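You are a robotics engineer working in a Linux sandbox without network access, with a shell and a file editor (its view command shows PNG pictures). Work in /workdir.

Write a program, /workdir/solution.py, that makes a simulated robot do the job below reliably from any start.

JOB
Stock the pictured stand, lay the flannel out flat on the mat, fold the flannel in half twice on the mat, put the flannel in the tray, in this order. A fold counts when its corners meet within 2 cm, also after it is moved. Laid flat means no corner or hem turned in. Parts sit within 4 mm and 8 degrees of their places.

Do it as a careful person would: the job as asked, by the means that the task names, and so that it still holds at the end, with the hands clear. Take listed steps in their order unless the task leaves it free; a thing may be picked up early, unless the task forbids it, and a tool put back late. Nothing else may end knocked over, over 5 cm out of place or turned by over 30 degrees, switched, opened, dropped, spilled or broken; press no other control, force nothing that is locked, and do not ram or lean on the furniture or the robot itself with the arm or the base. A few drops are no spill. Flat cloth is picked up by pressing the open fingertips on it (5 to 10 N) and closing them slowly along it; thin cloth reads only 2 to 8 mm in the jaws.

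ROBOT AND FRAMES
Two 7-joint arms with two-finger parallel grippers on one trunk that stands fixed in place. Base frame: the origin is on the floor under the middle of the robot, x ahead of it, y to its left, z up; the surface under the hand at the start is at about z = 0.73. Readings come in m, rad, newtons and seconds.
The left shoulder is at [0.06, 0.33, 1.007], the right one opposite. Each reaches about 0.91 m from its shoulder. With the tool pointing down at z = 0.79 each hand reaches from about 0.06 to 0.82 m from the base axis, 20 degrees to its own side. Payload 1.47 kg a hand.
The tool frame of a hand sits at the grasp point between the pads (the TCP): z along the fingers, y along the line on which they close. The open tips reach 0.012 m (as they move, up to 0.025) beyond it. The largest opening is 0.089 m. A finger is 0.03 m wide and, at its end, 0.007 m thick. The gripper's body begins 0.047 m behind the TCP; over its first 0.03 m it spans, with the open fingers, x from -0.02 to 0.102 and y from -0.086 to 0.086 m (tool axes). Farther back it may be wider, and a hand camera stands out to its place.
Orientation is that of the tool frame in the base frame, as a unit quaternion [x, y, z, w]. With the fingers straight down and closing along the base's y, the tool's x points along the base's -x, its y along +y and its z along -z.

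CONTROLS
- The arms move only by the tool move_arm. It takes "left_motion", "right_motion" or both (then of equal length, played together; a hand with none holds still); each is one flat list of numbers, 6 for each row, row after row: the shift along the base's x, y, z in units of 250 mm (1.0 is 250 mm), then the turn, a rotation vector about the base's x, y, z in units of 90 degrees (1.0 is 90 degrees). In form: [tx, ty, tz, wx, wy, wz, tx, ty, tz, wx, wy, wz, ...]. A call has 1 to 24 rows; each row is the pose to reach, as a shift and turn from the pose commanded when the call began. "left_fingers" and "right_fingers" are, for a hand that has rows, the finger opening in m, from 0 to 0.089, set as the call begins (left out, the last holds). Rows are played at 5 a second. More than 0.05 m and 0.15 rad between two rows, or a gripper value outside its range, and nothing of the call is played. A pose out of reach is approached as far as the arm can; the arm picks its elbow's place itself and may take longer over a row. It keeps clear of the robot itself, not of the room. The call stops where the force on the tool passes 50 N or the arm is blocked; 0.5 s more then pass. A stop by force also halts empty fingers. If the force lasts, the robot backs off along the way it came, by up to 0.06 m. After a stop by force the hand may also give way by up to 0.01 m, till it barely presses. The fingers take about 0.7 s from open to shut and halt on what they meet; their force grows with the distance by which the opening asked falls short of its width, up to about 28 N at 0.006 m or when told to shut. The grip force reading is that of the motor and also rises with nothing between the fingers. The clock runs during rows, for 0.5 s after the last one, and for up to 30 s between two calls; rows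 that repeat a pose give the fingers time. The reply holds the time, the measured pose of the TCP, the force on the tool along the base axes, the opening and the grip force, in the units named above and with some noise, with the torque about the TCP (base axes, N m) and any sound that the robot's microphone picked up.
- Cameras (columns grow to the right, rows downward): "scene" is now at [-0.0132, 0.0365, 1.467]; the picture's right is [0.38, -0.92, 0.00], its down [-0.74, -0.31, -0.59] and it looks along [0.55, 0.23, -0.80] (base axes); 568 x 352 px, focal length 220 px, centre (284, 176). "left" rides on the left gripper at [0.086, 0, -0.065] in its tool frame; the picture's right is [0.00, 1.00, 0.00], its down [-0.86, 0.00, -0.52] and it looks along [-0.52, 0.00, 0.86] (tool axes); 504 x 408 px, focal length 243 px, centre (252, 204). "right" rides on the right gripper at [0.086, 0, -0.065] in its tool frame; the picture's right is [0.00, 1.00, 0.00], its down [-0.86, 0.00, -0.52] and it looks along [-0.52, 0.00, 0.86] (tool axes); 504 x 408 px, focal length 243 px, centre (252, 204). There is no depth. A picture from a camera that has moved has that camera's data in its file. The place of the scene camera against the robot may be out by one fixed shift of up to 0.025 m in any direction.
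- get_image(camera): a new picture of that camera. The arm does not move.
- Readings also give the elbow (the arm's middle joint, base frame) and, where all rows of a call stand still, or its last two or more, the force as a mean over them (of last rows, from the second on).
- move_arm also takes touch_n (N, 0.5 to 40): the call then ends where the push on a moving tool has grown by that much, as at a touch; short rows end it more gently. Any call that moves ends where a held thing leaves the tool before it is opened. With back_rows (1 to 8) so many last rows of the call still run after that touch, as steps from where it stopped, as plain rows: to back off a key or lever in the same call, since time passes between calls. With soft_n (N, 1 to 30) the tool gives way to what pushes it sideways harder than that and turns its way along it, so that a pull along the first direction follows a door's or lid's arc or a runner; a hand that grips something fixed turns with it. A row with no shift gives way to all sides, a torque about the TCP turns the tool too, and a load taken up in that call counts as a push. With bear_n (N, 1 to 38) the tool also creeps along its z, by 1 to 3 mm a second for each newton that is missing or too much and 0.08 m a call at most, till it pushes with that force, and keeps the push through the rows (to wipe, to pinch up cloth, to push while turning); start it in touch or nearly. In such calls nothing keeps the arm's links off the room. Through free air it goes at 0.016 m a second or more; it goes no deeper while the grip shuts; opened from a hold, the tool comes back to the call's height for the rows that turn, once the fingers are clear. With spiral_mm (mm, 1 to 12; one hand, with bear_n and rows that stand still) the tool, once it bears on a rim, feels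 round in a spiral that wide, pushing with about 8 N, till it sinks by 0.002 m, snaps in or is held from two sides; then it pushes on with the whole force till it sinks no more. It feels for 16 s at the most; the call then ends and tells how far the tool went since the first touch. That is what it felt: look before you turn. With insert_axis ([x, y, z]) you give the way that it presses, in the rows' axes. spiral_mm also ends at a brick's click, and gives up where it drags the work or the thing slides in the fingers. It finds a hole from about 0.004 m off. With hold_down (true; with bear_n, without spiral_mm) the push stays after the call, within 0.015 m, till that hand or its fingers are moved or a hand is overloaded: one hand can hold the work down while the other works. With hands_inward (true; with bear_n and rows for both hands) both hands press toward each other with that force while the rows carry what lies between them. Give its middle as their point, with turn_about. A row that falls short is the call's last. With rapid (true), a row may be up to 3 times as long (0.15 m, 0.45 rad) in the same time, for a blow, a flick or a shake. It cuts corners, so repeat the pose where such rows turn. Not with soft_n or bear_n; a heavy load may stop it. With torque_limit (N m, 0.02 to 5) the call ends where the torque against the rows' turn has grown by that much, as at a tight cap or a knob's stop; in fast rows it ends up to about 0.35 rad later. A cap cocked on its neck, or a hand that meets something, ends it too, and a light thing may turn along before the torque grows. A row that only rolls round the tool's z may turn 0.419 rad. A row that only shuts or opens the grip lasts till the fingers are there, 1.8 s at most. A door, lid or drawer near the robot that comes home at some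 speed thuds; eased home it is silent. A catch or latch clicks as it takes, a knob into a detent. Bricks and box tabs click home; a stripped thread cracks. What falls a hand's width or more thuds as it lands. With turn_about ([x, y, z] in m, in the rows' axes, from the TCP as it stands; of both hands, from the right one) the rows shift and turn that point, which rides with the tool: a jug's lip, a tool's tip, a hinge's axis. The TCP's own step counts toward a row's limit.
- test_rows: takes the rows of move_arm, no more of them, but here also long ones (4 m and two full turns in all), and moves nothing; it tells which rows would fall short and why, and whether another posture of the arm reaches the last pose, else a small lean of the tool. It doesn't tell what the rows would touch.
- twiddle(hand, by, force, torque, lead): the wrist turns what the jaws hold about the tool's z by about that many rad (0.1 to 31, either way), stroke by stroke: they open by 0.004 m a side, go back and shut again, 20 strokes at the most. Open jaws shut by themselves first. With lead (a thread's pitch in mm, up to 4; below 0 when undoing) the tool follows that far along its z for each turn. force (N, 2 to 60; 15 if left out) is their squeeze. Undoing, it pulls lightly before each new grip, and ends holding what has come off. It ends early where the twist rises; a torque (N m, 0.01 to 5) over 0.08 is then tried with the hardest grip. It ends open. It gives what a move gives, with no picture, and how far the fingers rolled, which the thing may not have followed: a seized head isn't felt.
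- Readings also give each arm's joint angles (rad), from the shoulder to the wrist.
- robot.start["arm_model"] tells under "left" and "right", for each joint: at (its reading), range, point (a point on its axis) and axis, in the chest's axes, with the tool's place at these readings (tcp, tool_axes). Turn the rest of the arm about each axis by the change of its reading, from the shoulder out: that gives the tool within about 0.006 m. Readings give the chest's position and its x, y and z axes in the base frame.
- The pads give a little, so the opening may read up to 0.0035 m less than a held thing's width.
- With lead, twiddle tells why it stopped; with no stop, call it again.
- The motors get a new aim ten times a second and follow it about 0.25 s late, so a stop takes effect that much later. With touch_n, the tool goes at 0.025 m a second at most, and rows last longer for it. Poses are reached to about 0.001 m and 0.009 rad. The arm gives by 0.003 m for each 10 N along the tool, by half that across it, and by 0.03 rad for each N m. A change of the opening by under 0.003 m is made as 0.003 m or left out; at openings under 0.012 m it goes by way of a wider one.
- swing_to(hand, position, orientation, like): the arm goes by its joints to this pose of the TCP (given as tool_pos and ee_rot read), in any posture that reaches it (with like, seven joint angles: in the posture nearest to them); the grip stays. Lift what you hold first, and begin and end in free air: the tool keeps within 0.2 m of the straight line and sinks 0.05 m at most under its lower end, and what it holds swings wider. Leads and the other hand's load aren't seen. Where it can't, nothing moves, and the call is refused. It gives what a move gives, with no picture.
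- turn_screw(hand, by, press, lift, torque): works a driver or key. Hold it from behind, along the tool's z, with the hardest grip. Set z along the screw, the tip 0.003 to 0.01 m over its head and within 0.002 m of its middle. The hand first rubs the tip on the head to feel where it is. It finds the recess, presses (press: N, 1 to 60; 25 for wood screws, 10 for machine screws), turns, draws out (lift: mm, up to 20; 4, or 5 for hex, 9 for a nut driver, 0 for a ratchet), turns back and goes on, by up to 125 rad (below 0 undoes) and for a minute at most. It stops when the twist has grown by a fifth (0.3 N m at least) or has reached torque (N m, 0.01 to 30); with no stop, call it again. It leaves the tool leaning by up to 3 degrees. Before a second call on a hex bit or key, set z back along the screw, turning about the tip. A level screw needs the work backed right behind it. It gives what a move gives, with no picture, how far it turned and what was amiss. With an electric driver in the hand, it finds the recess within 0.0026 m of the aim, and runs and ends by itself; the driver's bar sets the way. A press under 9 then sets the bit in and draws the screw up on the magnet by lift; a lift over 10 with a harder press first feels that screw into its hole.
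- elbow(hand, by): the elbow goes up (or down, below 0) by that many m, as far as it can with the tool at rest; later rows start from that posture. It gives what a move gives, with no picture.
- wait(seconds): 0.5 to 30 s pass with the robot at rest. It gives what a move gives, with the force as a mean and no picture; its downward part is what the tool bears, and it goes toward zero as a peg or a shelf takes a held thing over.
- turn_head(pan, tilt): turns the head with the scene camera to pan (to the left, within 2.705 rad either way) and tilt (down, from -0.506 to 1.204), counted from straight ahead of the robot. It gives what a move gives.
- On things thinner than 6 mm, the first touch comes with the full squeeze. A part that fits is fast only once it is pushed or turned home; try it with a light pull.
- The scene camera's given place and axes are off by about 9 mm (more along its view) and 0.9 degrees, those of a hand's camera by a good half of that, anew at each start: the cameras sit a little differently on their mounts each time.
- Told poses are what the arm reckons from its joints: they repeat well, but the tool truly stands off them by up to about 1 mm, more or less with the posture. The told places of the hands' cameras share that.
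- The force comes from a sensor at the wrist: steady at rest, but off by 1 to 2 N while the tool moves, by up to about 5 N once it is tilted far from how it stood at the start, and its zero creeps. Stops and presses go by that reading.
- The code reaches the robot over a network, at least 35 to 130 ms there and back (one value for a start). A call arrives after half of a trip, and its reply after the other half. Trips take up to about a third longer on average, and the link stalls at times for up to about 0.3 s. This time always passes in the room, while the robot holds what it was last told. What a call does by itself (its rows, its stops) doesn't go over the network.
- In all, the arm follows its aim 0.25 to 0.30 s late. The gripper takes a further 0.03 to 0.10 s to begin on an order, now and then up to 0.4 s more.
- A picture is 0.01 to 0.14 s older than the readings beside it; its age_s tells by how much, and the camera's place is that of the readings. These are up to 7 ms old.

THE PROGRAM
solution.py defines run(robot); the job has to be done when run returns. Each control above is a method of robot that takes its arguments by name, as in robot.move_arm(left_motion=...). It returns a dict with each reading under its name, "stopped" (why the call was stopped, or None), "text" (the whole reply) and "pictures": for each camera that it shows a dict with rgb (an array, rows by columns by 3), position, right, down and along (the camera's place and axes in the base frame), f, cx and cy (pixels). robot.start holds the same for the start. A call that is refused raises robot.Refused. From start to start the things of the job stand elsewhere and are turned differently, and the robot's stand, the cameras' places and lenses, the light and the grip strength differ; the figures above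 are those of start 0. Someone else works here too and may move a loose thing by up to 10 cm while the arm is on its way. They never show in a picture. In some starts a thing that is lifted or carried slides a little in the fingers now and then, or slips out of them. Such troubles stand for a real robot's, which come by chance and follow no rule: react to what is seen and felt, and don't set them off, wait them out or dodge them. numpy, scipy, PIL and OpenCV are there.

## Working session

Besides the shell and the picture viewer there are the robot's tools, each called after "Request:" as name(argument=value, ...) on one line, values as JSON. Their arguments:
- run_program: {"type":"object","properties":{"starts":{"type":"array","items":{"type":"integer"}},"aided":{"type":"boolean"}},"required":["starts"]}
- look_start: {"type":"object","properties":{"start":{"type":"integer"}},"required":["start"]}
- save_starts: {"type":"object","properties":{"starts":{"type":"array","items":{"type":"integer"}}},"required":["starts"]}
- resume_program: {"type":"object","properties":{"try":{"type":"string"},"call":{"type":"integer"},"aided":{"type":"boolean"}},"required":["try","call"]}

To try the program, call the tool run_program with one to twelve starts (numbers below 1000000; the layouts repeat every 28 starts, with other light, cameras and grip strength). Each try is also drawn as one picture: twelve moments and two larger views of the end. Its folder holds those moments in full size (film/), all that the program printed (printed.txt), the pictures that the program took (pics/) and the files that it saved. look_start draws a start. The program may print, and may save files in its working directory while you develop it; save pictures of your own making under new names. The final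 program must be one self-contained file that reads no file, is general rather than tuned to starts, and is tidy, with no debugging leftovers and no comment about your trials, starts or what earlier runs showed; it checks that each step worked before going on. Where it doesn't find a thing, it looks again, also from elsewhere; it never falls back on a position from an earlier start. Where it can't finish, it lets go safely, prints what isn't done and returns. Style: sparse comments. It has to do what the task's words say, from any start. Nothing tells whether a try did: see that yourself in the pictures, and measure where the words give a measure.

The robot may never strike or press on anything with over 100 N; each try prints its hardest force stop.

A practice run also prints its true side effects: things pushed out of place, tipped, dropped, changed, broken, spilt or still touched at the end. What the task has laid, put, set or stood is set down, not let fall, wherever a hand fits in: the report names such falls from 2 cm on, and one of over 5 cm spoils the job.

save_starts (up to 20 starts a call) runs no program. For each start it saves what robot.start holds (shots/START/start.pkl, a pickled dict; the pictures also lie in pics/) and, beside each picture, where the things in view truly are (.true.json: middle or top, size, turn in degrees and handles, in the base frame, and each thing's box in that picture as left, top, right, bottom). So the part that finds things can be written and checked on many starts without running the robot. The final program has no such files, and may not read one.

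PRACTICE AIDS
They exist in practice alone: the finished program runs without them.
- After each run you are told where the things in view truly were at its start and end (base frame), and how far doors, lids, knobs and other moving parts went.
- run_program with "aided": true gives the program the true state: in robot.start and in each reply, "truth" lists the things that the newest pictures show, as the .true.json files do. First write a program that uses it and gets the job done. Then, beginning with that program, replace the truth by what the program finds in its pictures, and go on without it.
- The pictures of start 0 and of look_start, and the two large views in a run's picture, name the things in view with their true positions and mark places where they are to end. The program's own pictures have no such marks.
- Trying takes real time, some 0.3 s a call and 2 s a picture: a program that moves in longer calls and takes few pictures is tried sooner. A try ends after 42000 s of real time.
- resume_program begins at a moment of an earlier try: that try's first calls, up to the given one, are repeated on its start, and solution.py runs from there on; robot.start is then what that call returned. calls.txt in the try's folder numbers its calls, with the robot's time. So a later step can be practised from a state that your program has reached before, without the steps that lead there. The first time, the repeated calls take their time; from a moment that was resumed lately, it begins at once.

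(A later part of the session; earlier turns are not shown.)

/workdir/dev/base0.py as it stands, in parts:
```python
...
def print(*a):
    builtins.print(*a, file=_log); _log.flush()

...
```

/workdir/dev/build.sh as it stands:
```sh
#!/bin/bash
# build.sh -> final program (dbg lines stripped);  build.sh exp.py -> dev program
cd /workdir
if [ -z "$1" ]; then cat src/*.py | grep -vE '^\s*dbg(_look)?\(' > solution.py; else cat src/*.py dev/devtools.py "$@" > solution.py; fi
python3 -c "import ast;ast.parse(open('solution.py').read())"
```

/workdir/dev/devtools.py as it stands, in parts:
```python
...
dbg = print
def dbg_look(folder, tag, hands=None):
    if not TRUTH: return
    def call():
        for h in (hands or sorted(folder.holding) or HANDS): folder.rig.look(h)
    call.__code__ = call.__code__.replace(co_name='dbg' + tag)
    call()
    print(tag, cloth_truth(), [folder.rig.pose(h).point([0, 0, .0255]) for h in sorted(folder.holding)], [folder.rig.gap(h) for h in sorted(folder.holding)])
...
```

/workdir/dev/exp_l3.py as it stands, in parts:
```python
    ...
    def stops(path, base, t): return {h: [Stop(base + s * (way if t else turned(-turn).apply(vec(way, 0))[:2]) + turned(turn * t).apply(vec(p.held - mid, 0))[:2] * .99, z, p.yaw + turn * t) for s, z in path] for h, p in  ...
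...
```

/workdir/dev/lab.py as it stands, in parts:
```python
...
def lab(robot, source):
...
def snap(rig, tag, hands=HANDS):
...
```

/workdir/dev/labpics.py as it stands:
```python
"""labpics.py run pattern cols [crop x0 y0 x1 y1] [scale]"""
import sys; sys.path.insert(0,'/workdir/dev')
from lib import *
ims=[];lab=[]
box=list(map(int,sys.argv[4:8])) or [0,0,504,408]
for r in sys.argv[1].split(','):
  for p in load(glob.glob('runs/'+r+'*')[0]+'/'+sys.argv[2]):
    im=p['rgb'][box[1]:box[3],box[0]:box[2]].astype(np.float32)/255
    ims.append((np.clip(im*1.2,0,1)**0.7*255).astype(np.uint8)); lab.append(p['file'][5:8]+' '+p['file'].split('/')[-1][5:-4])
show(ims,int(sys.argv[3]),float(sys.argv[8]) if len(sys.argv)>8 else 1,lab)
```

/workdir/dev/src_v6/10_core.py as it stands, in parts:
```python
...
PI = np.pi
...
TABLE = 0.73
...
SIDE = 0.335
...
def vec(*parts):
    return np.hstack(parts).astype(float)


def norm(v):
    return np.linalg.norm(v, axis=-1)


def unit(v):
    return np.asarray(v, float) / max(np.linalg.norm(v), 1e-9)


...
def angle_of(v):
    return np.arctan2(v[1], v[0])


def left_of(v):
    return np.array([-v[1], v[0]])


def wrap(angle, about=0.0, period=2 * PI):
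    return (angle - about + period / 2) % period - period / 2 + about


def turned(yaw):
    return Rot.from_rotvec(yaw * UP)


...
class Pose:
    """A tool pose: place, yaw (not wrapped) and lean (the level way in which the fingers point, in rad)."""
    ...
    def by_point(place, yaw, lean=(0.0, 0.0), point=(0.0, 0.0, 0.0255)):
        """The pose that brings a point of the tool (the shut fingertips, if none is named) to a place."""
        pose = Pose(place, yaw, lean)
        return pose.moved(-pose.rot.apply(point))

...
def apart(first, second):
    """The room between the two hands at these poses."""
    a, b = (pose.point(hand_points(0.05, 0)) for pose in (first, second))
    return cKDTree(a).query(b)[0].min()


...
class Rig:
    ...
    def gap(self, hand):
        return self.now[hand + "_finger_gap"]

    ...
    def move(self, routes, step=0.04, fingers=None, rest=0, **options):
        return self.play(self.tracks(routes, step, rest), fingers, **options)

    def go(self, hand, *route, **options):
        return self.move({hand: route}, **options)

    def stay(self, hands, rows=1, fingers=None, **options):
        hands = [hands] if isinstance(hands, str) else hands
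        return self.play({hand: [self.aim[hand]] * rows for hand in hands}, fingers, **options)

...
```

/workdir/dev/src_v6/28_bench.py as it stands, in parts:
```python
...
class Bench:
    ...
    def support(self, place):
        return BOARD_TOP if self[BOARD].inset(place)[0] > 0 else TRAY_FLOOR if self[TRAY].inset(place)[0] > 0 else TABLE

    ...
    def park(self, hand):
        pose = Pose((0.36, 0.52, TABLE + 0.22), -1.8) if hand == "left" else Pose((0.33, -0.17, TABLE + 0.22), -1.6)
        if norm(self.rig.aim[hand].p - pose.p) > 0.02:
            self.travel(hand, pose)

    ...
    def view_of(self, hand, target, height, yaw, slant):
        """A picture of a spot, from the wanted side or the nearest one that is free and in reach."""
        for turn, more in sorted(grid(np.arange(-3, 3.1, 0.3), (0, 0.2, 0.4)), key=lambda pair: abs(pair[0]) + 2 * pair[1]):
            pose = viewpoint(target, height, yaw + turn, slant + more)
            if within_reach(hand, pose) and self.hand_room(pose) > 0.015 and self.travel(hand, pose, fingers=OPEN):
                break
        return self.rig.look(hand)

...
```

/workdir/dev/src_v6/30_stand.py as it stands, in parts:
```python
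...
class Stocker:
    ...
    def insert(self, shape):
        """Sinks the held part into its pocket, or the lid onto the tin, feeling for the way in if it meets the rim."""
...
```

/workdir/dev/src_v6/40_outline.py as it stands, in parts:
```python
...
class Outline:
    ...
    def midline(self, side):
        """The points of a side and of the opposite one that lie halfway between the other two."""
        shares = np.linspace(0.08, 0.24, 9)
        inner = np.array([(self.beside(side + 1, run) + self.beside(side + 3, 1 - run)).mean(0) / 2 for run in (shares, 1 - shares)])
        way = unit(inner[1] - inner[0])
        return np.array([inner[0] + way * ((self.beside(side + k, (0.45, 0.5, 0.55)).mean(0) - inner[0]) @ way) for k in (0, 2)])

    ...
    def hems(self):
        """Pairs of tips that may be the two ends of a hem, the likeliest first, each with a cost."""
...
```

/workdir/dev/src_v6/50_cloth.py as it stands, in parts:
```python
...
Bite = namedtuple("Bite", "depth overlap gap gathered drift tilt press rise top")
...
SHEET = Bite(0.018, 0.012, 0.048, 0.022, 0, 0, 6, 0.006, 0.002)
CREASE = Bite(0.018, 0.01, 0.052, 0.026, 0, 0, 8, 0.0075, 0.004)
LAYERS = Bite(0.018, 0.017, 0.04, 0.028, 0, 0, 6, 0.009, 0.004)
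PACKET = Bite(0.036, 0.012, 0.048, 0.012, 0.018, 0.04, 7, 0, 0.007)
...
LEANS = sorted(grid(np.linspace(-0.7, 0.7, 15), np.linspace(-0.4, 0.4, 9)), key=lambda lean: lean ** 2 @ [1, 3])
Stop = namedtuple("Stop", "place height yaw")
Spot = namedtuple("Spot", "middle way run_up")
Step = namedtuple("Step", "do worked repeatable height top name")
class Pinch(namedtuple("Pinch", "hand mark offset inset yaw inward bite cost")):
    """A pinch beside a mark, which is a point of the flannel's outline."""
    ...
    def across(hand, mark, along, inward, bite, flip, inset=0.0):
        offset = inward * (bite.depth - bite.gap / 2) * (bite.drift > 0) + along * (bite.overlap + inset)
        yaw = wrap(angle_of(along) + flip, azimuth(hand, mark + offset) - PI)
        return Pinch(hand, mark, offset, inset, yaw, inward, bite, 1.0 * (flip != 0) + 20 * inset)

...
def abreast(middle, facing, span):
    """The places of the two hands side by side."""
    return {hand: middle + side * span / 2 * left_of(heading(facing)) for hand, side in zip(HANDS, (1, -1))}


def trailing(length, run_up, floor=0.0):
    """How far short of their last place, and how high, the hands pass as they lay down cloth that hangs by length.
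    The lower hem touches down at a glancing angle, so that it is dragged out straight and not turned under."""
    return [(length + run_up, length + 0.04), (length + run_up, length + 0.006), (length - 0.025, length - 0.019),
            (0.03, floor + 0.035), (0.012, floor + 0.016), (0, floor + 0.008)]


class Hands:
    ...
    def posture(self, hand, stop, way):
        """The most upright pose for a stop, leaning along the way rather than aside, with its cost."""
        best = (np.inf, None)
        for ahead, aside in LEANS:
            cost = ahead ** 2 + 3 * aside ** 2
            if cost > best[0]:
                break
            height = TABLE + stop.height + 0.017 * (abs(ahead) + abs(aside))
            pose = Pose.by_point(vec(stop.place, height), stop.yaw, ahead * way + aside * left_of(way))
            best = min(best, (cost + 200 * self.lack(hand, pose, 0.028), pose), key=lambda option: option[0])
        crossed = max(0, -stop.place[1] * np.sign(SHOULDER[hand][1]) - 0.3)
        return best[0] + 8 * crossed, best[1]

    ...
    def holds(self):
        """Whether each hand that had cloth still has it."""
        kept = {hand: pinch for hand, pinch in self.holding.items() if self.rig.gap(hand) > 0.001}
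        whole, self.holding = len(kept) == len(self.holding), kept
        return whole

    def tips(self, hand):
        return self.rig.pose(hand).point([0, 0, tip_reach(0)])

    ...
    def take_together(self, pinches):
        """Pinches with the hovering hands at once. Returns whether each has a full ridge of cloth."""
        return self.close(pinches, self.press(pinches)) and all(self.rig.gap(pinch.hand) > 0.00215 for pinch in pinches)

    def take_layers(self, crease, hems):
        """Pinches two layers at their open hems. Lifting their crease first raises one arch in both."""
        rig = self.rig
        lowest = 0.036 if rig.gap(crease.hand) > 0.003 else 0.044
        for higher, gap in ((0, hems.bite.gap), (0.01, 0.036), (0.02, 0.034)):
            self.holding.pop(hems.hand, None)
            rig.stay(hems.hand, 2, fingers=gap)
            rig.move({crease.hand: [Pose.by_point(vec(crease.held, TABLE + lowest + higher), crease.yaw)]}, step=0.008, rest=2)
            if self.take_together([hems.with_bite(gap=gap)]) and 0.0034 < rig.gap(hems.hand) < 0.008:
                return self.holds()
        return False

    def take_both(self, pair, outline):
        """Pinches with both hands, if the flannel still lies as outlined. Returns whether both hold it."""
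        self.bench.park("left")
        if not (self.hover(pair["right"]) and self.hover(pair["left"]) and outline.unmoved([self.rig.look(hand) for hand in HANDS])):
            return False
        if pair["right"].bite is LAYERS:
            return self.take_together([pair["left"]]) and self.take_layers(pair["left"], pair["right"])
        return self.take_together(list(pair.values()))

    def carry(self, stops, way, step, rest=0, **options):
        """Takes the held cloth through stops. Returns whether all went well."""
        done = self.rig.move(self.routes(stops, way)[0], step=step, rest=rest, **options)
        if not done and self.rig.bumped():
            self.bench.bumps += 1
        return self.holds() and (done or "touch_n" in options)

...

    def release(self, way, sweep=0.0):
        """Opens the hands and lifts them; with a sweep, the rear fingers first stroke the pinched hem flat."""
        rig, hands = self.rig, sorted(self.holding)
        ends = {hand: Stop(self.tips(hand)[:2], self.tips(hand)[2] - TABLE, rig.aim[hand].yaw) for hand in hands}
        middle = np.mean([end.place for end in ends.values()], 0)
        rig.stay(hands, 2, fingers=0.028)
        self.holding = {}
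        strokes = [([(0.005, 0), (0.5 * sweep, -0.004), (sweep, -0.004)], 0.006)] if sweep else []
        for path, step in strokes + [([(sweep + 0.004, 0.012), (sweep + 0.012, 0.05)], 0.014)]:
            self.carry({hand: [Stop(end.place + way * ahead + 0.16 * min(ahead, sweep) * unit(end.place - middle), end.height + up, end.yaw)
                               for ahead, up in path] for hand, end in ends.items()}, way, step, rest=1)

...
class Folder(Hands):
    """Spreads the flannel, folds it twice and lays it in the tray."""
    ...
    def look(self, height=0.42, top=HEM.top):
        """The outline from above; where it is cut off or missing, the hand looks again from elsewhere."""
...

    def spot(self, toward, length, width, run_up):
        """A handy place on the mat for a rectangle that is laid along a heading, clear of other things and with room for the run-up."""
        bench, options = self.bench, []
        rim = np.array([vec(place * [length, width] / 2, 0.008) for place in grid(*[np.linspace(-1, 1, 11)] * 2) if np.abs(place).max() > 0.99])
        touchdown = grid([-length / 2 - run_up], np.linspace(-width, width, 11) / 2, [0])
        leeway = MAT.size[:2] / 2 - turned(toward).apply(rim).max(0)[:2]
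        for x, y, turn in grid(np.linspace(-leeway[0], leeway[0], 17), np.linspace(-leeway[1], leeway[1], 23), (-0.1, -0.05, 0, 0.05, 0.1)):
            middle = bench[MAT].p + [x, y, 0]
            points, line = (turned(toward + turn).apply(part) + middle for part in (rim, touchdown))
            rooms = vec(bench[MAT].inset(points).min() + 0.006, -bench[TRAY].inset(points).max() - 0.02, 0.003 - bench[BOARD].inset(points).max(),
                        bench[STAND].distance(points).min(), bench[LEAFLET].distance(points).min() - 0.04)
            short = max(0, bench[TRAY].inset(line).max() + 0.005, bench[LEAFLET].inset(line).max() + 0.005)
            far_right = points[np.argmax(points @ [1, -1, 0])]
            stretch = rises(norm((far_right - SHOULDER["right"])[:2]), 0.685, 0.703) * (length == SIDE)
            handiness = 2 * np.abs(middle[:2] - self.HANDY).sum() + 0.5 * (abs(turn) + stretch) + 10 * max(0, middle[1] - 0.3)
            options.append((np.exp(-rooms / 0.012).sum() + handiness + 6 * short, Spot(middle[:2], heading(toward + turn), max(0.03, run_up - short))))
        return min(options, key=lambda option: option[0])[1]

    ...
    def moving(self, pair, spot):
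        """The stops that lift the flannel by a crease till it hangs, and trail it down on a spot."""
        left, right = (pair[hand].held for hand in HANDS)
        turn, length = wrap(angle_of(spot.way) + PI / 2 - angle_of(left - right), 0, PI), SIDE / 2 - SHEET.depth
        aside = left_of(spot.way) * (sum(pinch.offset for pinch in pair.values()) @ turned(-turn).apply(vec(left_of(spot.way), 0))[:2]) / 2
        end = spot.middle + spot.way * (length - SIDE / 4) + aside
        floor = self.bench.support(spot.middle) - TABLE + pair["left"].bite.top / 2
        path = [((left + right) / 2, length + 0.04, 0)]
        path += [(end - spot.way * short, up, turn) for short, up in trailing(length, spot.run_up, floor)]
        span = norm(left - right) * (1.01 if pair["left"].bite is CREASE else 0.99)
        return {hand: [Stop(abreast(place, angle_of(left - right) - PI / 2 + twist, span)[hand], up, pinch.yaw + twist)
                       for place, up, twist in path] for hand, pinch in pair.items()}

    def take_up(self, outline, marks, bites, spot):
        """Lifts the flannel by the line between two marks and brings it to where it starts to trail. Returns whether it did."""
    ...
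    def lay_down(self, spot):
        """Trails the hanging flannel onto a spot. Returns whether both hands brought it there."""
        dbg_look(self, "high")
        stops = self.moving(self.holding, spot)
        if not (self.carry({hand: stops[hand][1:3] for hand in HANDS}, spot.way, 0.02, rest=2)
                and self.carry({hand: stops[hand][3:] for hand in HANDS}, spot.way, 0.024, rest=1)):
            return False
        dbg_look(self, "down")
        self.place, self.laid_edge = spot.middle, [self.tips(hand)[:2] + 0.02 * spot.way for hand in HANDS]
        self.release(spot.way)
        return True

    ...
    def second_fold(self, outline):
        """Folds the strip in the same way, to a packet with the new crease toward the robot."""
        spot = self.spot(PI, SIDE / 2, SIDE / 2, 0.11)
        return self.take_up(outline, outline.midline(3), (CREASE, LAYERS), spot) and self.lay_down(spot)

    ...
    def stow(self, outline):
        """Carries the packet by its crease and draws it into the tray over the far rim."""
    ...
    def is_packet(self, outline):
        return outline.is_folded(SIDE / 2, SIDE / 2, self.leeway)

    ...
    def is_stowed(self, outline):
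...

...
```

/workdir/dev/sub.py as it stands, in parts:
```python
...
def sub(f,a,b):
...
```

View /workdir/view/a.png

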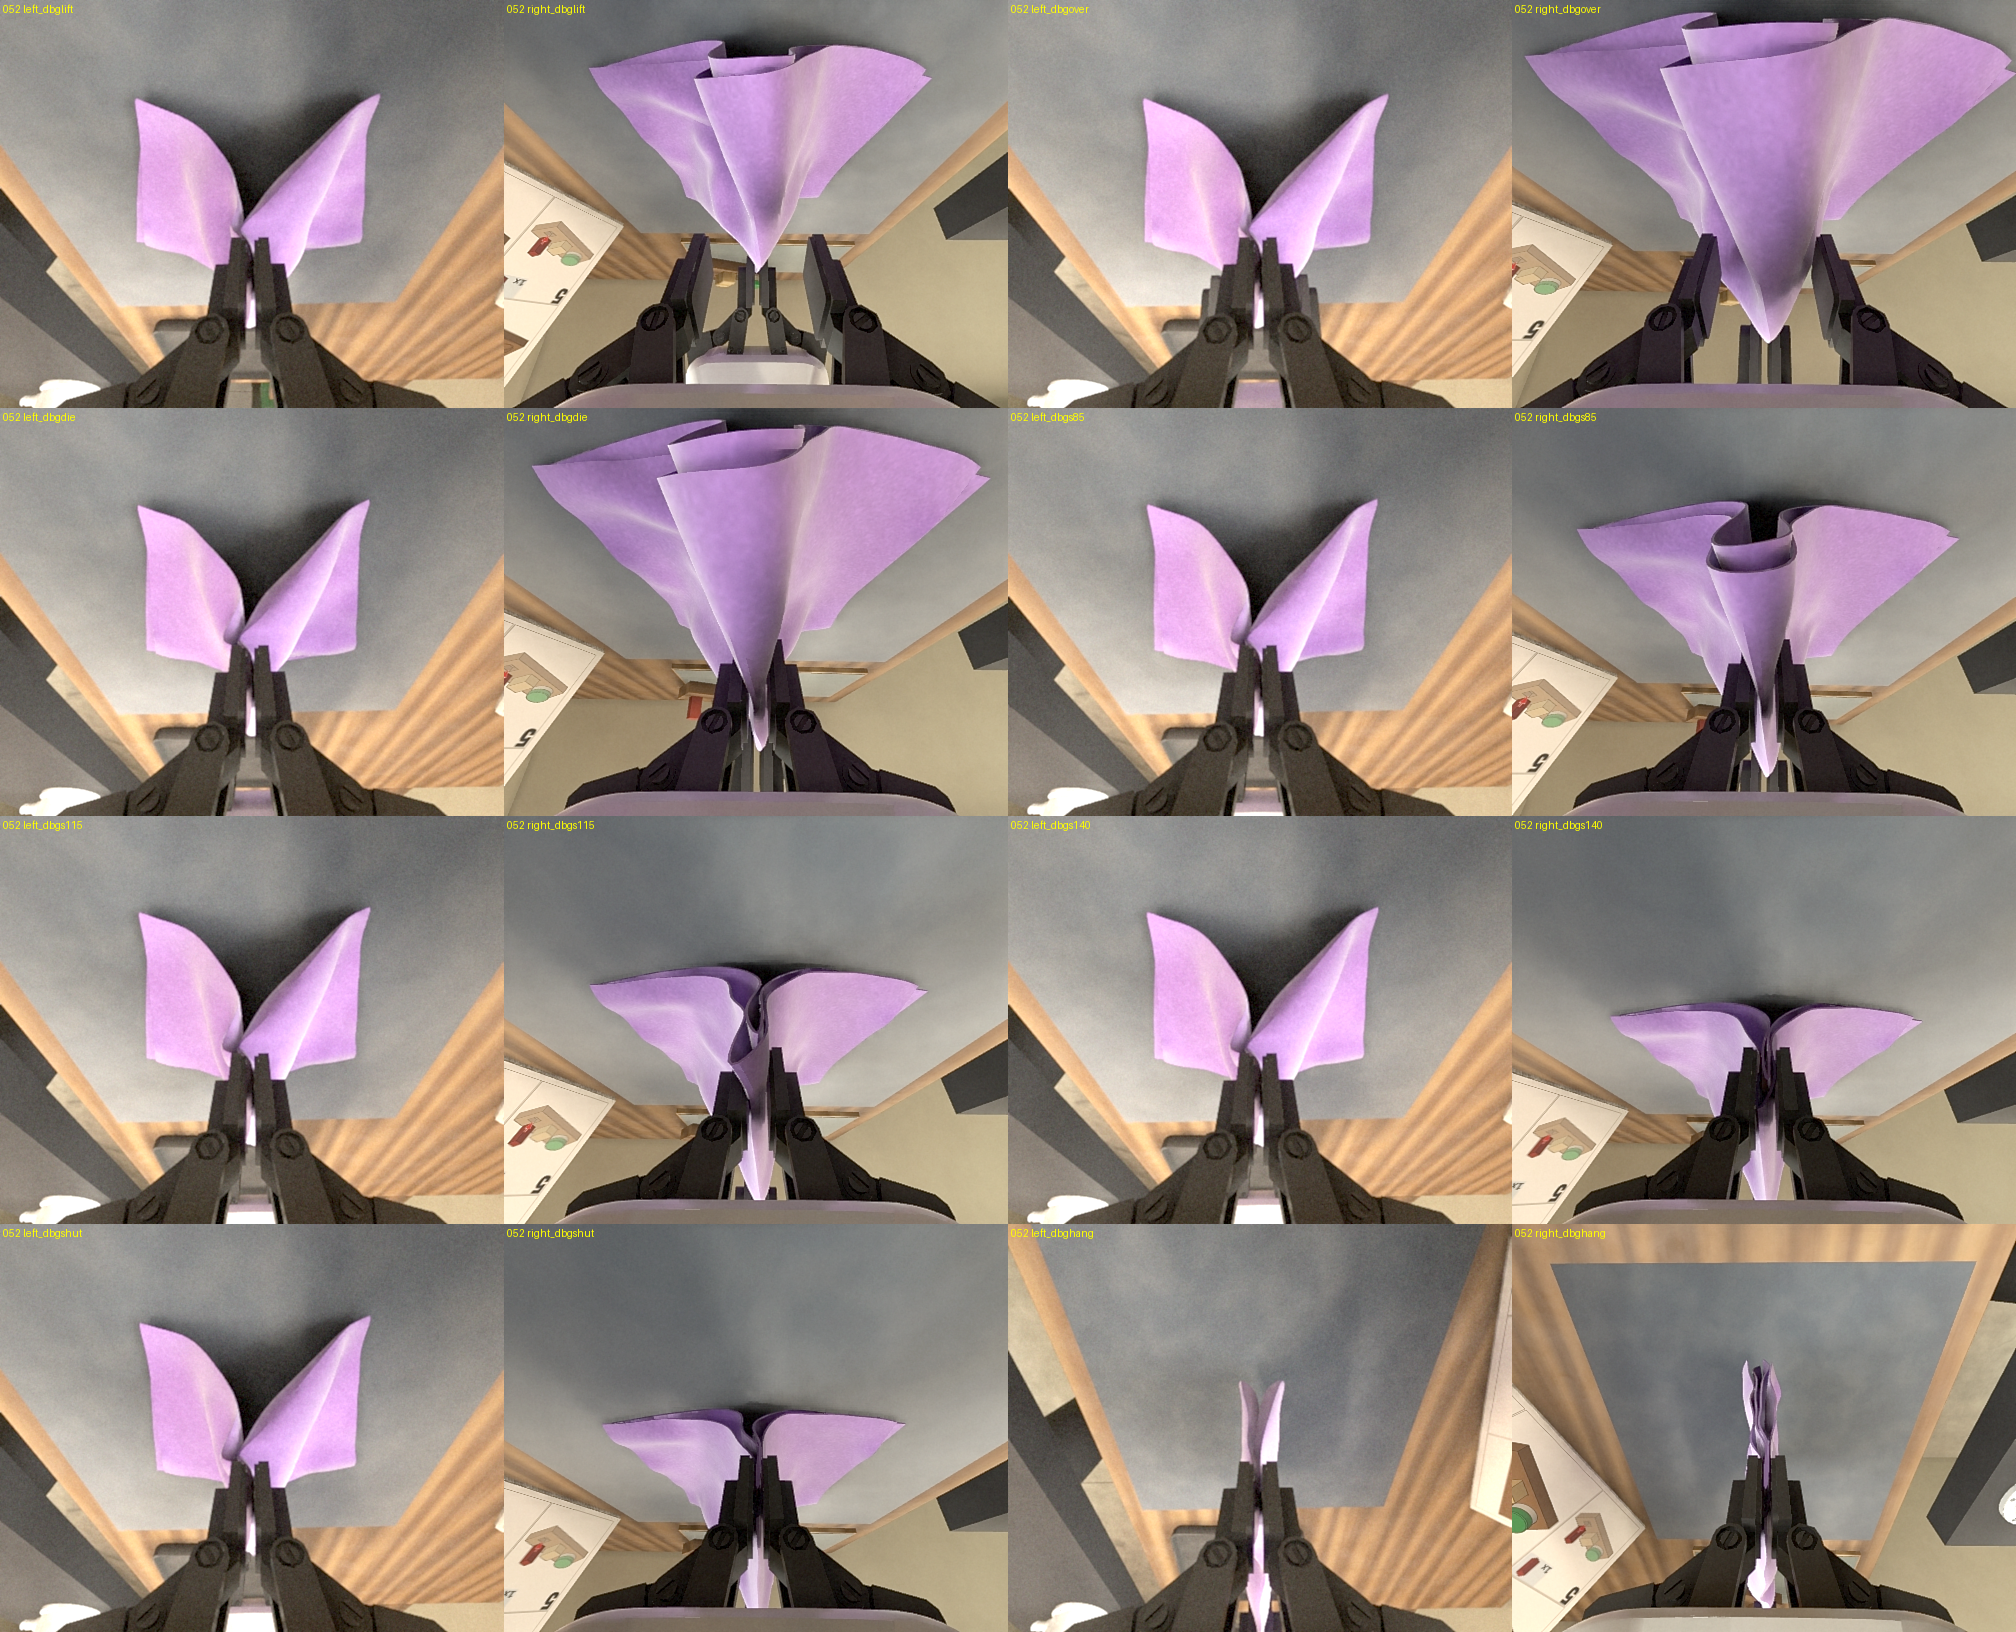

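```bash
cd /workdir; cat dev/sub.py; python3 - <<'EOF'
import sys; sys.path.insert(0,'dev')
from sub import sub
f='src/50_cloth.py'
sub(f,'''        turn, length = wrap(angle_of(spot.way) + PI / 2 - angle_of(left - right), 0, PI), SIDE / 2 - SHEET.depth
        aside = left_of(spot.way) * (sum(pinch.offset for pinch in pair.values()) @ turned(-turn).apply(vec(left_of(spot.way), 0))[:2]) / 2
        end = spot.middle + spot.way * (length - SIDE / 4) + aside
        floor = self.bench.support(spot.middle) - TABLE + pair["left"].bite.top / 2
        path = [((left + right) / 2, length + 0.04, 0)]
        path += [(end - spot.way * short, up, turn) for short, up in trailing(length, spot.run_up, floor)]
        span = norm(left - right) * (1.01 if pair["left"].bite is CREASE else 0.99)
        return {hand: [Stop(abreast(place, angle_of(left - right) - PI / 2 + twist, span)[hand], up, pinch.yaw + twist)
                       for place, up, twist in path] for hand, pinch in pair.items()}
''','''        turn, span, stops = wrap(angle_of(spot.way) + PI / 2 - angle_of(left - right), 0, PI), 0.99 * norm(left - right), {}
        aside = left_of(spot.way) * (sum(pinch.offset for pinch in pair.values()) @ turned(-turn).apply(vec(left_of(spot.way), 0))[:2]) / 2
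        floor = self.bench.support(spot.middle) - TABLE + pair["left"].bite.top / 2
        for hand, pinch in pair.items():
            length = SIDE / 2 - pinch.bite.depth + pinch.bite.drift
            end = spot.middle + spot.way * (length - SIDE / 4) + aside
            path = [((left + right) / 2, length + 0.04, 0)]
            path += [(end - spot.way * short, up, turn) for short, up in trailing(length, spot.run_up, floor)]
            stops[hand] = [Stop(abreast(place, angle_of(left - right) - PI / 2 + twist, span)[hand], up, pinch.yaw + twist) for place, up, twist in path]
        return stops
''')
sub(f,'LAYERS = Bite(0.018, 0.017, 0.04, 0.028, 0, 0, 6, 0.009, 0.004)','LAYERS = Bite(0.026, 0.017, 0.05, 0.01, 0, 0, 0, 0, 0.004)')
EOF
cat > dev/lab_m3.py <<'EOF'

def run(robot):
    rig, bench = lab(robot, '050_start364'); f = Folder(bench)
    bench.lowest = TABLE + 0.13
    C = f.tips('left')[:2]; D = vec(.4953, .1093); yaw = rig.aim['left'].yaw
    a = unit(D - C); H = .082; span = norm(D - C) - .017
    top = vec(C, TABLE + H)
    def die(s, deep, lean, slope=.46):
        ridge = vec(a * np.cos(slope), -np.sin(slope)); down = vec(-a * np.sin(slope), -np.cos(slope))
        return Pose.by_point(top + s * ridge + deep * down, -4.71, -a * lean)
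    rig.go('right', die(.06, -.055, .5), fingers=.05, rest=1)
    rig.go('left', Pose.by_point(top, yaw, a * .15), step=.008, rest=3); snap(rig, 'lift', ['right'])
    print('apart', apart(rig.aim['left'], die(.055, .004, .5)), apart(rig.aim['left'], die(.06, -.055, .5)))
    rig.go('right', die(.056, -.02, .5), die(.055, .004, .5), step=.01, rest=2); snap(rig, 'over', ['right'])
    rig.stay('right', 3, fingers=.010); snap(rig, 'die', ['right'])
    for s, d in ((.085, .006), (.115, .008), (span, .009)):
        rig.go('right', die(s, d, .46), step=.008, rest=2); snap(rig, 's%d' % (1000 * s), ['right'])
    rig.stay('right', 1, fingers=0); snap(rig, 'shut', ['right'])
    pair = {'left': Pinch.across('left', C - a * .01, a, left_of(a), CREASE, 0)._replace(yaw=yaw), 'right': Pinch.across('right', D, -a, left_of(a), LAYERS, 0)._replace(yaw=-4.71)}
    f.holding = dict(pair)
    spot = f.spot(PI, SIDE / 2, SIDE / 2, 0.11); print(spot)
    f.carry({hand: stops[:2] for hand, stops in f.moving(pair, spot).items()}, spot.way, 0.022, rest=1)
    f.lay_down(spot); snap(rig, 'laid')
    o = f.look(0.28, PACKET.top); print('packet', f.is_packet(o))
    for v in ((0.13, -0.8, 1.0), (0.12, -4.6, 0.8)):
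        bench.view_of('left' if v[1] > -2 else 'right', o.middle + [0, -.08] * (v[1] < -2) if 0 else o.middle, *v); bench.park('left'); bench.park('right')
    f.stow(o); snap(rig, 'stowed')
    o = f.look(0.3, PACKET.top); print('stowed', f.is_stowed(o))
EOF
sed -i 's/o.middle + \[0, -.08\] \* (v\[1\] < -2) if 0 else o.middle/o.middle/' dev/lab_m3.py
dev/build.sh dev/lab.py dev/lab_m3.py
```

```text
import os
def sub(f,a,b):
    f=os.path.join('/workdir',f); s=open(f).read(); assert s.count(a)==1,(f,a,s.count(a)); open(f,'w').write(s.replace(a,b))
```

Request:
resume_program(try="050_start364", call=367, aided=true)

```text
start 364: the program ran to its end; ended at 640 s after 92 calls; force stops 0; side effects: none; picture: runs/053_start364/film.png
truly, at the start (base frame, m): polishing stand middle [0.632, 0.645, 0.751], turned -30.0 degrees; wax tin middle [0.445, 0.584, 0.756], turned -62.0 degrees; buffing block middle [0.362, 0.487, 0.756], turned -48.0 degrees; rouge bar middle [0.512, 0.53, 0.767], turned 122.0 degrees; wax tin lid middle [0.323, 0.665, 0.745], turned 9.0 degrees; flannel middle [0.484, 0.218, 0.748], its own corners [[0.351, 0.205, 0.731], [0.416, 0.176, 0.731], [0.568, 0.163, 0.731], [0.491, 0.354, 0.731]], 30% lying open; mat top [0.5, 0.245, 0.73], turned -90.0 degrees; cloth tray top [0.451, -0.131, 0.734], turned -93.0 degrees; tray middle [0.451, -0.131, 0.741], turned -93.0 degrees
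truly, at the end (base frame, m): polishing stand middle [0.561, 0.643, 0.751], turned -30.0 degrees; buffing block middle [0.57, 0.639, 0.767], turned -30.0 degrees; rouge bar middle [0.62, 0.608, 0.775], turned 150.0 degrees; wax tin lid middle [0.513, 0.671, 0.779], turned 9.0 degrees; flannel middle [0.436, -0.133, 0.738], its own corners [[0.512, -0.214, 0.74], [0.511, -0.213, 0.736], [0.507, -0.225, 0.737], [0.508, -0.215, 0.739]], 26% lying open; mat top [0.5, 0.245, 0.73], turned -90.0 degrees; cloth tray top [0.451, -0.131, 0.734], turned -93.0 degrees; tray middle [0.451, -0.131, 0.741], turned -93.0 degrees; polishing board middle [0.478, 0.599, 0.735], turned -92.0 degrees
```

```bash
cd /workdir; cat runs/053*/log.txt; python3 dev/labpics.py 053 'p0*.pkl' 5 0 0 504 408 0.8
```

```text
wall 0.6 {'left': array([ 0.0014, -0.0012, -0.0018, -0.0049, -0.0018,  0.0094]), 'right': array([-0.0006, -0.0006, -0.0093, -0.0135, -0.0062, -0.0031])}
lift    t525 r [495.6 189.8 106.5] F0.5 Mx-0.02 g49.7 top 0.831 PAIRS 7 11 own 639,153,1 360,150,1 351,156,1 632,153,1
apart 0.027972624622481797 0.053477884348286965
over    t528 r [495.6 219.8  55.6] F0.5 Mx-0.09 g49.7 top 0.831 PAIRS 6 11 own 637,154,1 360,150,1 351,156,1 631,154,1
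die     t530 r [495.6 221.2  53.9] F0.5 Mx-0.05 g8.6 top 0.831 PAIRS 5 13 own 623,157,2 377,151,1 365,156,1 618,156,1
s85     t532 r [496.1 194.9  38.9] F0.6 Mx-0.03 g8.6 top 0.831 PAIRS 5 13 own 622,157,2 378,151,1 366,156,1 617,156,1
s115    t533 r [495.1 169.6  23.5] F0.8 Mx-0.03 g8.6 top 0.83 PAIRS 2 11 own 617,154,2 380,149,1 370,154,1 615,155,1
s142    t535 r [495.6 146.3  12.9] F3.3 Mx-0.05 g8.6 top 0.829 PAIRS 4 9 own 615,146,2 387,139,1 379,144,1 612,149,1
shut    t536 r [495.7 146.4  13.4] F3.9 Mx-0.07 g5.0 top 0.829 PAIRS 4 10 own 615,145,1 392,134,1 383,139,1 612,148,1
Spot(middle=array([0.4242, 0.1583]), way=array([-1.,  0.]), run_up=0.11)
high open 0.07 top 0.963 ALL 28 own 636,52,71 613,42,83 621,47,67 624,54,68 [array([0.6179, 0.2324, 0.919 ]), array([0.6183, 0.091 , 0.9126])] [0.0036, 0.0043]
down open 0.23 top 0.791 ALL 31 own 479,50,3 450,40,2 478,46,1 477,52,3 [array([0.3589, 0.2324, 0.7402]), array([0.3667, 0.091 , 0.7402])] [0.004, 0.0043]
laid    t548 l [347.  232.9  60.4] F0.0 Mx-0.04 g28.1 | r [354.2  90.4  60.2] F-0.2 Mx-0.01 g27.7 top 0.751 ALL 30 own 480,49,3 452,39,3 479,46,1 478,52,3
outline 0.269 uneven 244.8 [0.1804 0.1749] open 0.27 top 0.75 ALL 30 own 480,49,3 452,39,3 479,46,1 478,52,3 fill 0.957 True
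packet False
tray 0.5771385469980775 [[-2.9  0.5 -0. ] t0.0/0 y0.4]
plan 0.01 Spot(middle=array([ 0.4481, -0.1305]), way=array([-0.999 ,  0.0447]), run_up=0.08) [(array([0.3389, 0.2413]), np.float64(-1.74)), (array([0.3093, 0.0726]), np.float64(-4.89))]
unmoved [(np.int64(86), np.int64(78)), (np.int64(86), np.int64(86)), (np.int64(84), np.int64(84)), (np.int64(83), np.int64(83))]
  shut [0.0036, 0.0065]
shut open 0.24 top 0.756 ALL 31 own 477,49,4 448,39,3 475,46,1 475,52,3 [] []
pinch True ['left', 'right'] [0.0036, 0.0047]
tray from above 0.7043190654294319 [[ 1.7  0.1 -0. ] t0.0/0 y0.3]
high open 0.07 top 0.941 ALL 34 own 620,-212,56 590,-206,42 605,-223,51 606,-214,54 [array([ 0.6147, -0.065 ,  0.9207]), array([ 0.6079, -0.2111,  0.9188])] [0.0036, 0.0047]
down open 0.22 top 0.767 ALL 13 own 512,-215,10 511,-213,5 506,-225,7 507,-216,9 [array([ 0.3861, -0.0547,  0.7454]), array([ 0.3795, -0.2006,  0.7463])] [0.0036, 0.0047]
stowed  t627 l [374.  -54.4  65.3] F0.3 Mx0.01 g28.4 | r [ 367.8 -200.3   65.9] F-0.2 Mx-0.01 g27.7 top 0.754 ALL 13 own 512,-214,10 511,-213,6 507,-225,7 508,-215,9
outline 0.255 uneven 249.4 [0.1758 0.1695] open 0.26 top 0.754 ALL 13 own 512,-214,10 511,-213,6 507,-225,7 508,-215,9 fill 0.962 True
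tray at last 0.5729527396650579 [[-2.1  0.4 -0. ] t0.0/0 y0.3] 0.016288113146182115
stowed True
```

View /workdir/view/a.png

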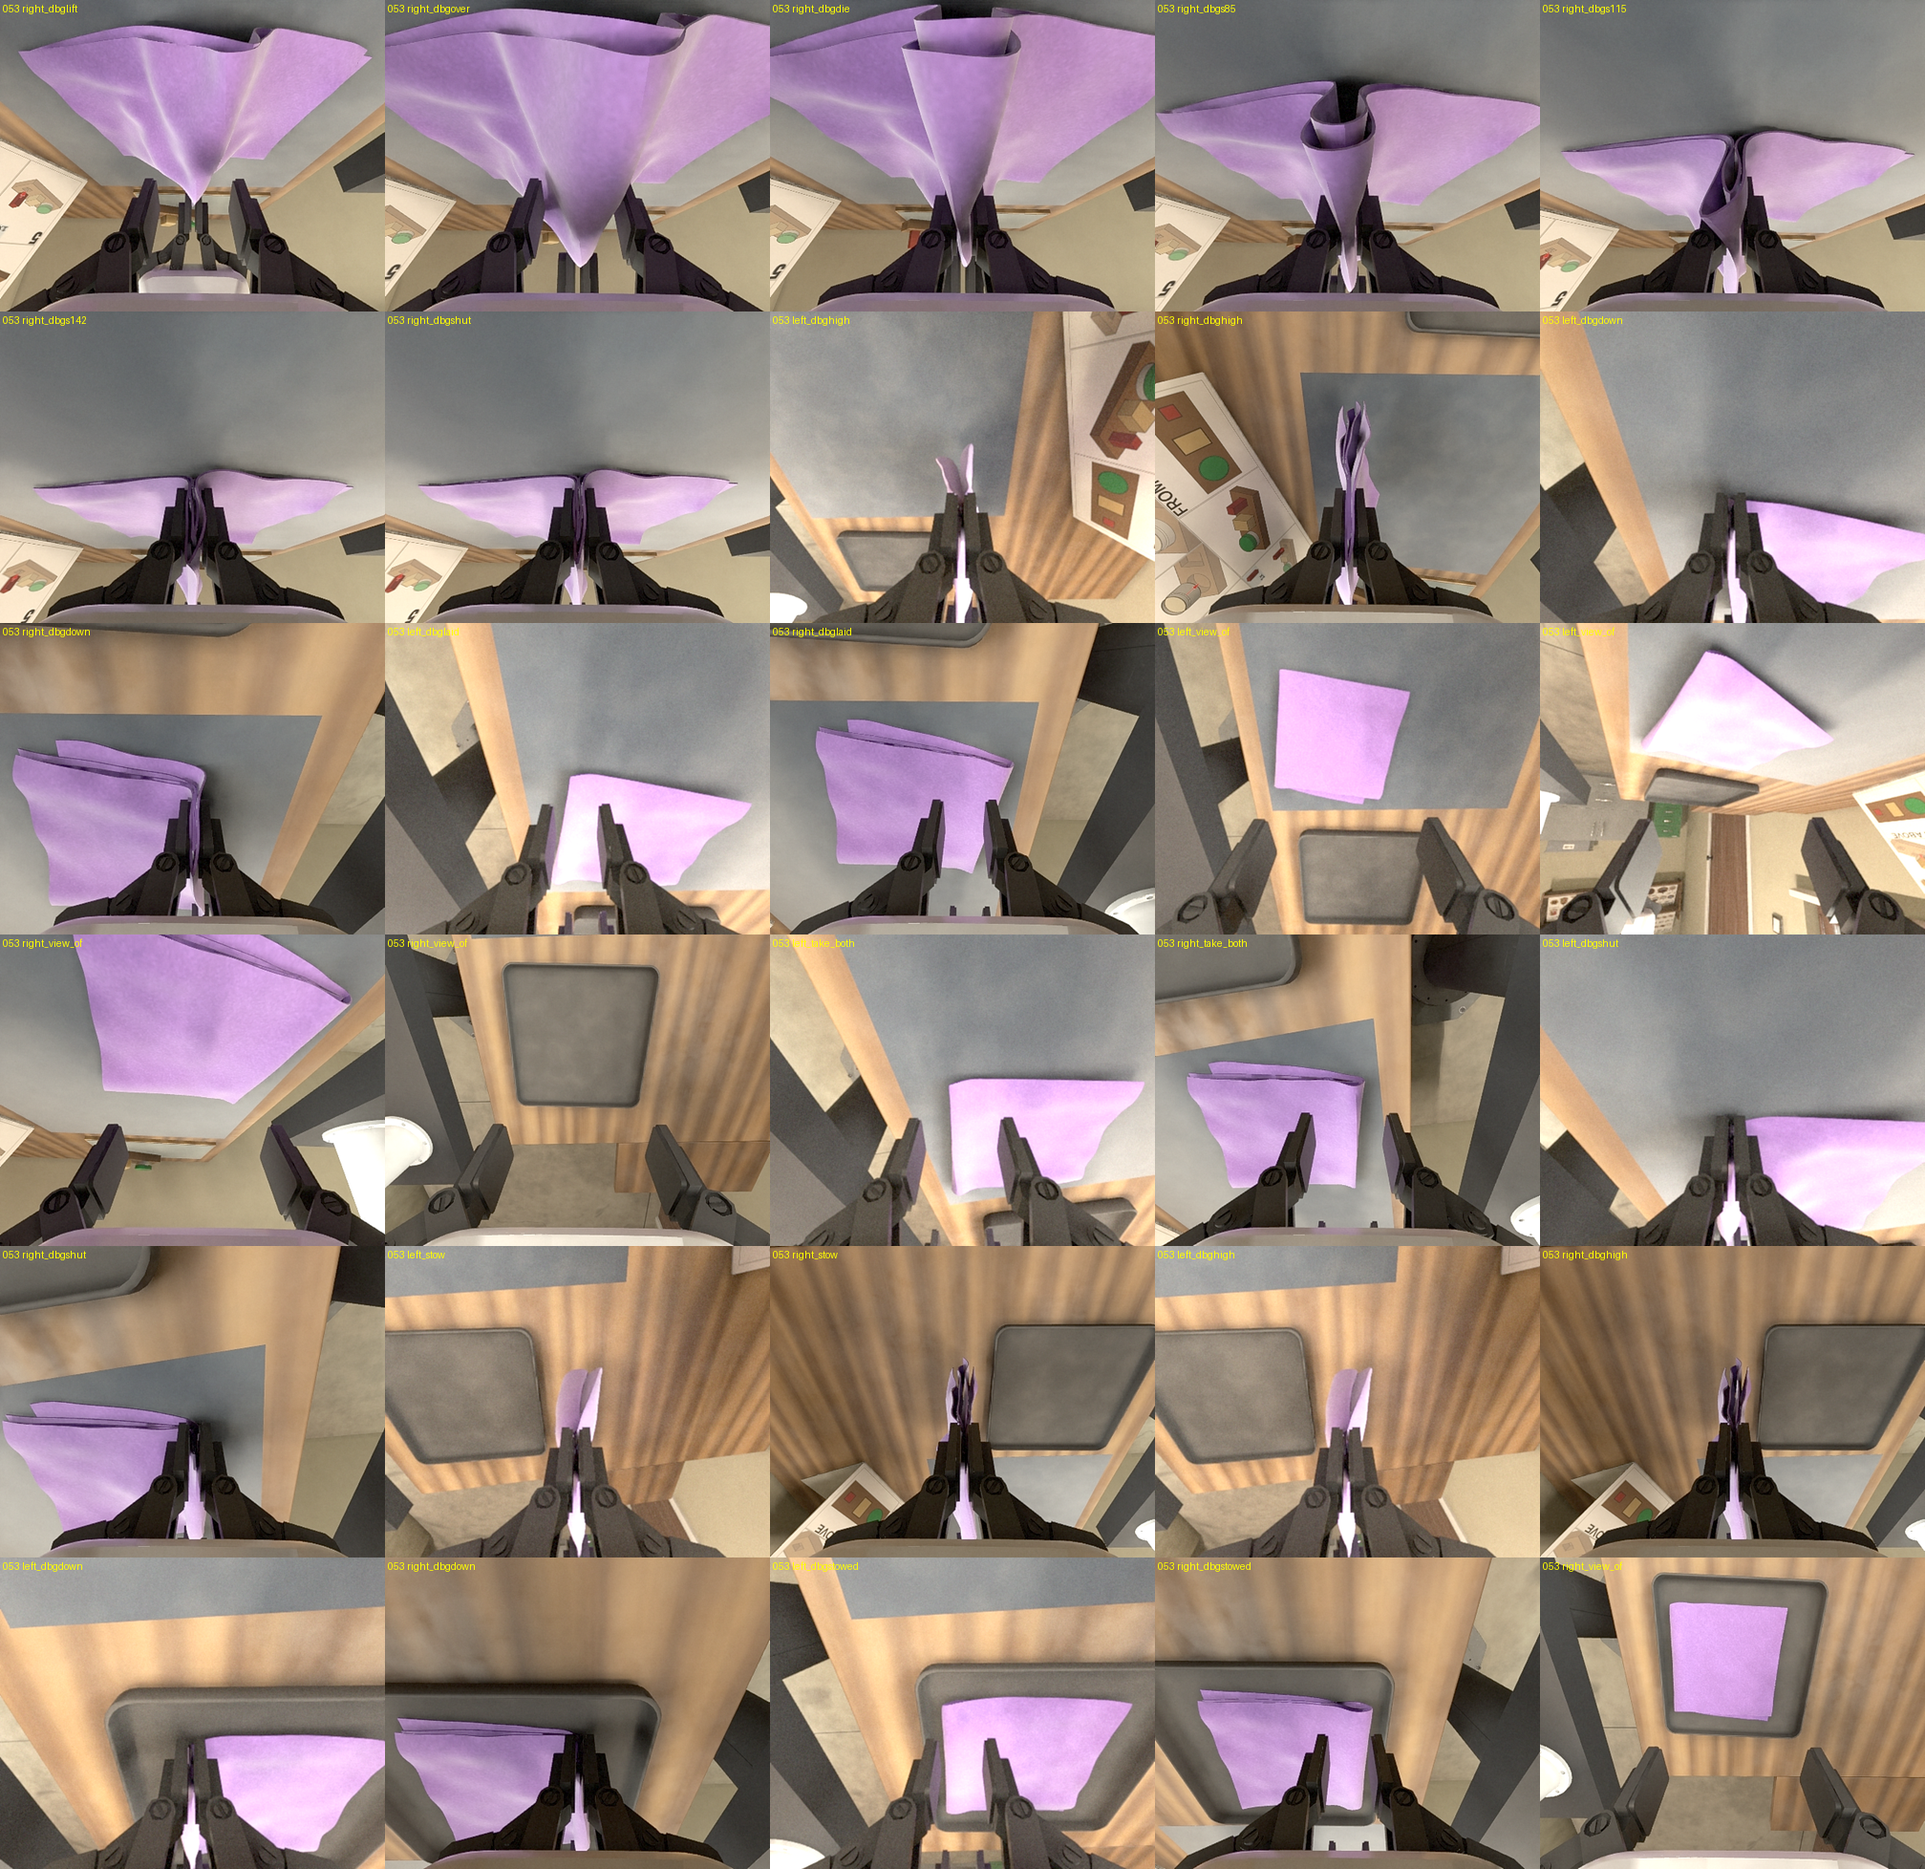

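```bash
cd /workdir; cp -r src dev/src_v7; python3 - <<'EOF'
import sys; sys.path.insert(0,'dev')
from sub import sub
f='src/50_cloth.py'
sub(f,'Stop = namedtuple("Stop", "place height yaw")','Stop = namedtuple("Stop", "place height yaw lean", defaults=[0.0])')
sub(f,'Spot = namedtuple("Spot", "middle way run_up")','Spot = namedtuple("Spot", "middle way run_up lean", defaults=[0.0])')
sub(f,'''        """The most upright pose for a stop, leaning along the way rather than aside, with its cost."""
        best = (np.inf, None)
        for ahead, aside in LEANS:
            cost = ahead ** 2 + 3 * aside ** 2
''','''        """The pose for a stop that is nearest to its lean, leaning along the way rather than aside, with its cost."""
        best = (np.inf, None)
        for more, aside in LEANS:
            cost, ahead = more ** 2 + 3 * aside ** 2, stop.lean + more
''')
s=open('/workdir/'+f).read()
i=s.index('    def take_layers('); j=s.index('    def take_both(')
s=s[:i]+'''    def take_layers(self, crease, hems):
        """Pinches two layers at their open hems. Lifting their crease raises a ridge in both; nearly shut fingers run down it to the hems."""
        rig, hand, along = self.rig, hems.hand, unit(hems.held - crease.held)

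        def astride(distance, height, lean):
            return Pose.by_point(vec(crease.held + distance * along, TABLE + height), hems.yaw, -lean * along)

        def raised(lean):
            return Pose.by_point(vec(crease.held, TABLE + 0.058), crease.yaw, lean * along)

        rig.go(hand, astride(0.08, 0.085, 0.5), fingers=hems.bite.gap)
        rig.go(crease.hand, raised(0.15), step=0.008, rest=1)
        dbg_look(self, "lift", [hand])
        rig.go(hand, astride(0.056, 0.055, 0.5), astride(0.048, 0.032, 0.5), step=0.01, rest=1)
        rig.stay(hand, 3, fingers=hems.bite.gathered)
        dbg_look(self, "die", [hand])
        rig.move({hand: [astride(norm(hems.held - crease.held) - 0.011, 0.01, 0.26)], crease.hand: [raised(0)]}, step=0.008, rest=2)
        dbg_look(self, "end", [hand])
        rig.stay(hand, 1, fingers=0)
        dbg_look(self, "shut", [hand])
        dbg("pinch", True, [hand], [rig.gap(hand)])
        self.holding[hand] = hems
        return self.holds() and 0.0032 < rig.gap(hand) < 0.009

'''+s[j:]
open('/workdir/'+f,'w').write(s)
sub(f,'LAYERS = Bite(0.026,','LAYERS = Bite(0.03,')
sub(f,'''    def release(self, way, sweep=0.0):''','''    def release(self, way, sweep=0.0, lean=0.0):''')
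sub(f,'''            self.carry({hand: [Stop(end.place + way * ahead + 0.16 * min(ahead, sweep) * unit(end.place - middle), end.height + up, end.yaw)
                               for ahead, up in path] for hand, end in ends.items()}, way, step, rest=1)''','''            self.carry({hand: [Stop(end.place + way * (ahead - 1.5 * lean * up) + 0.16 * min(ahead, sweep) * unit(end.place - middle),
                                    end.height + up + 0.017 * lean, end.yaw, lean) for ahead, up in path] for hand, end in ends.items()}, way, step, rest=1)''')
sub(f,'''            path = [((left + right) / 2, length + 0.04, 0)]
            path += [(end - spot.way * short, up, turn) for short, up in trailing(length, spot.run_up, floor)]
            stops[hand] = [Stop(abreast(place, angle_of(left - right) - PI / 2 + twist, span)[hand], up, pinch.yaw + twist) for place, up, twist in path]
''','''            path = [((left + right) / 2, length + 0.04, 0, 0)]
            path += [(end - spot.way * short, up, turn, spot.lean * (short < 0.05)) for short, up in trailing(length, spot.run_up, floor)]
            stops[hand] = [Stop(abreast(place, angle_of(left - right) - PI / 2 + twist, span)[hand], up, pinch.yaw + twist, lean)
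                           for place, up, twist, lean in path]
''')
sub(f,'''        self.release(spot.way)
        return True''','''        self.release(spot.way, lean=spot.lean)
        return True''')
sub(f,'def spot(self, toward, length, width, run_up):','def spot(self, toward, length, width, run_up, lean=0.0):')
sub(f,'handiness = 2 * np.abs(middle[:2] - self.HANDY).sum()','handiness = 2 * np.abs(middle[:2] - self.HANDY + 0.18 * lean * vec(1, 0)).sum()')
sub(f,'max(0.03, run_up - short))))','max(0.03, run_up - short), lean)))')
sub(f,'''        spot = self.spot(PI, SIDE / 2, SIDE / 2, 0.11)
        return self.take_up(outline, outline.midline(3)''','''        spot = self.spot(PI, SIDE / 2, SIDE / 2, 0.11, -0.55)
        return self.take_up(outline, outline.midline(3)''')
sub(f,'self.rig.gap(pinch.hand) > 0.00215','self.rig.gap(pinch.hand) > 0.0018')
EOF
cat > dev/lab_m4.py <<'EOF'

def run(robot):
    rig, bench = lab(robot, '050_start364'); f = Folder(bench)
    bench.lowest = TABLE + 0.13
    C = f.tips('left')[:2]; D = vec(.4953, .1093); yaw = rig.aim['left'].yaw
    a = unit(D - C)
    pair = {'left': Pinch.across('left', C - a * .01, a, left_of(a), CREASE, 0)._replace(yaw=yaw), 'right': Pinch.across('right', D, -a, left_of(a), LAYERS, 0)._replace(yaw=-4.71)}
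    f.holding = {'left': pair['left']}
    print(f.take_layers(pair['left'], pair['right']))
    spot = f.spot(PI, SIDE / 2, SIDE / 2, 0.11, -0.55); print(spot)
    f.carry({hand: stops[:2] for hand, stops in f.moving(pair, spot).items()}, spot.way, 0.022, rest=1)
    f.lay_down(spot); snap(rig, 'laid'); print(rig.aim['left'].lean, rig.aim['right'].lean)
    o = f.look(0.28, PACKET.top); print('packet', f.is_packet(o))
EOF
dev/build.sh dev/lab.py dev/lab_m4.py
```

```text
(no output)
```

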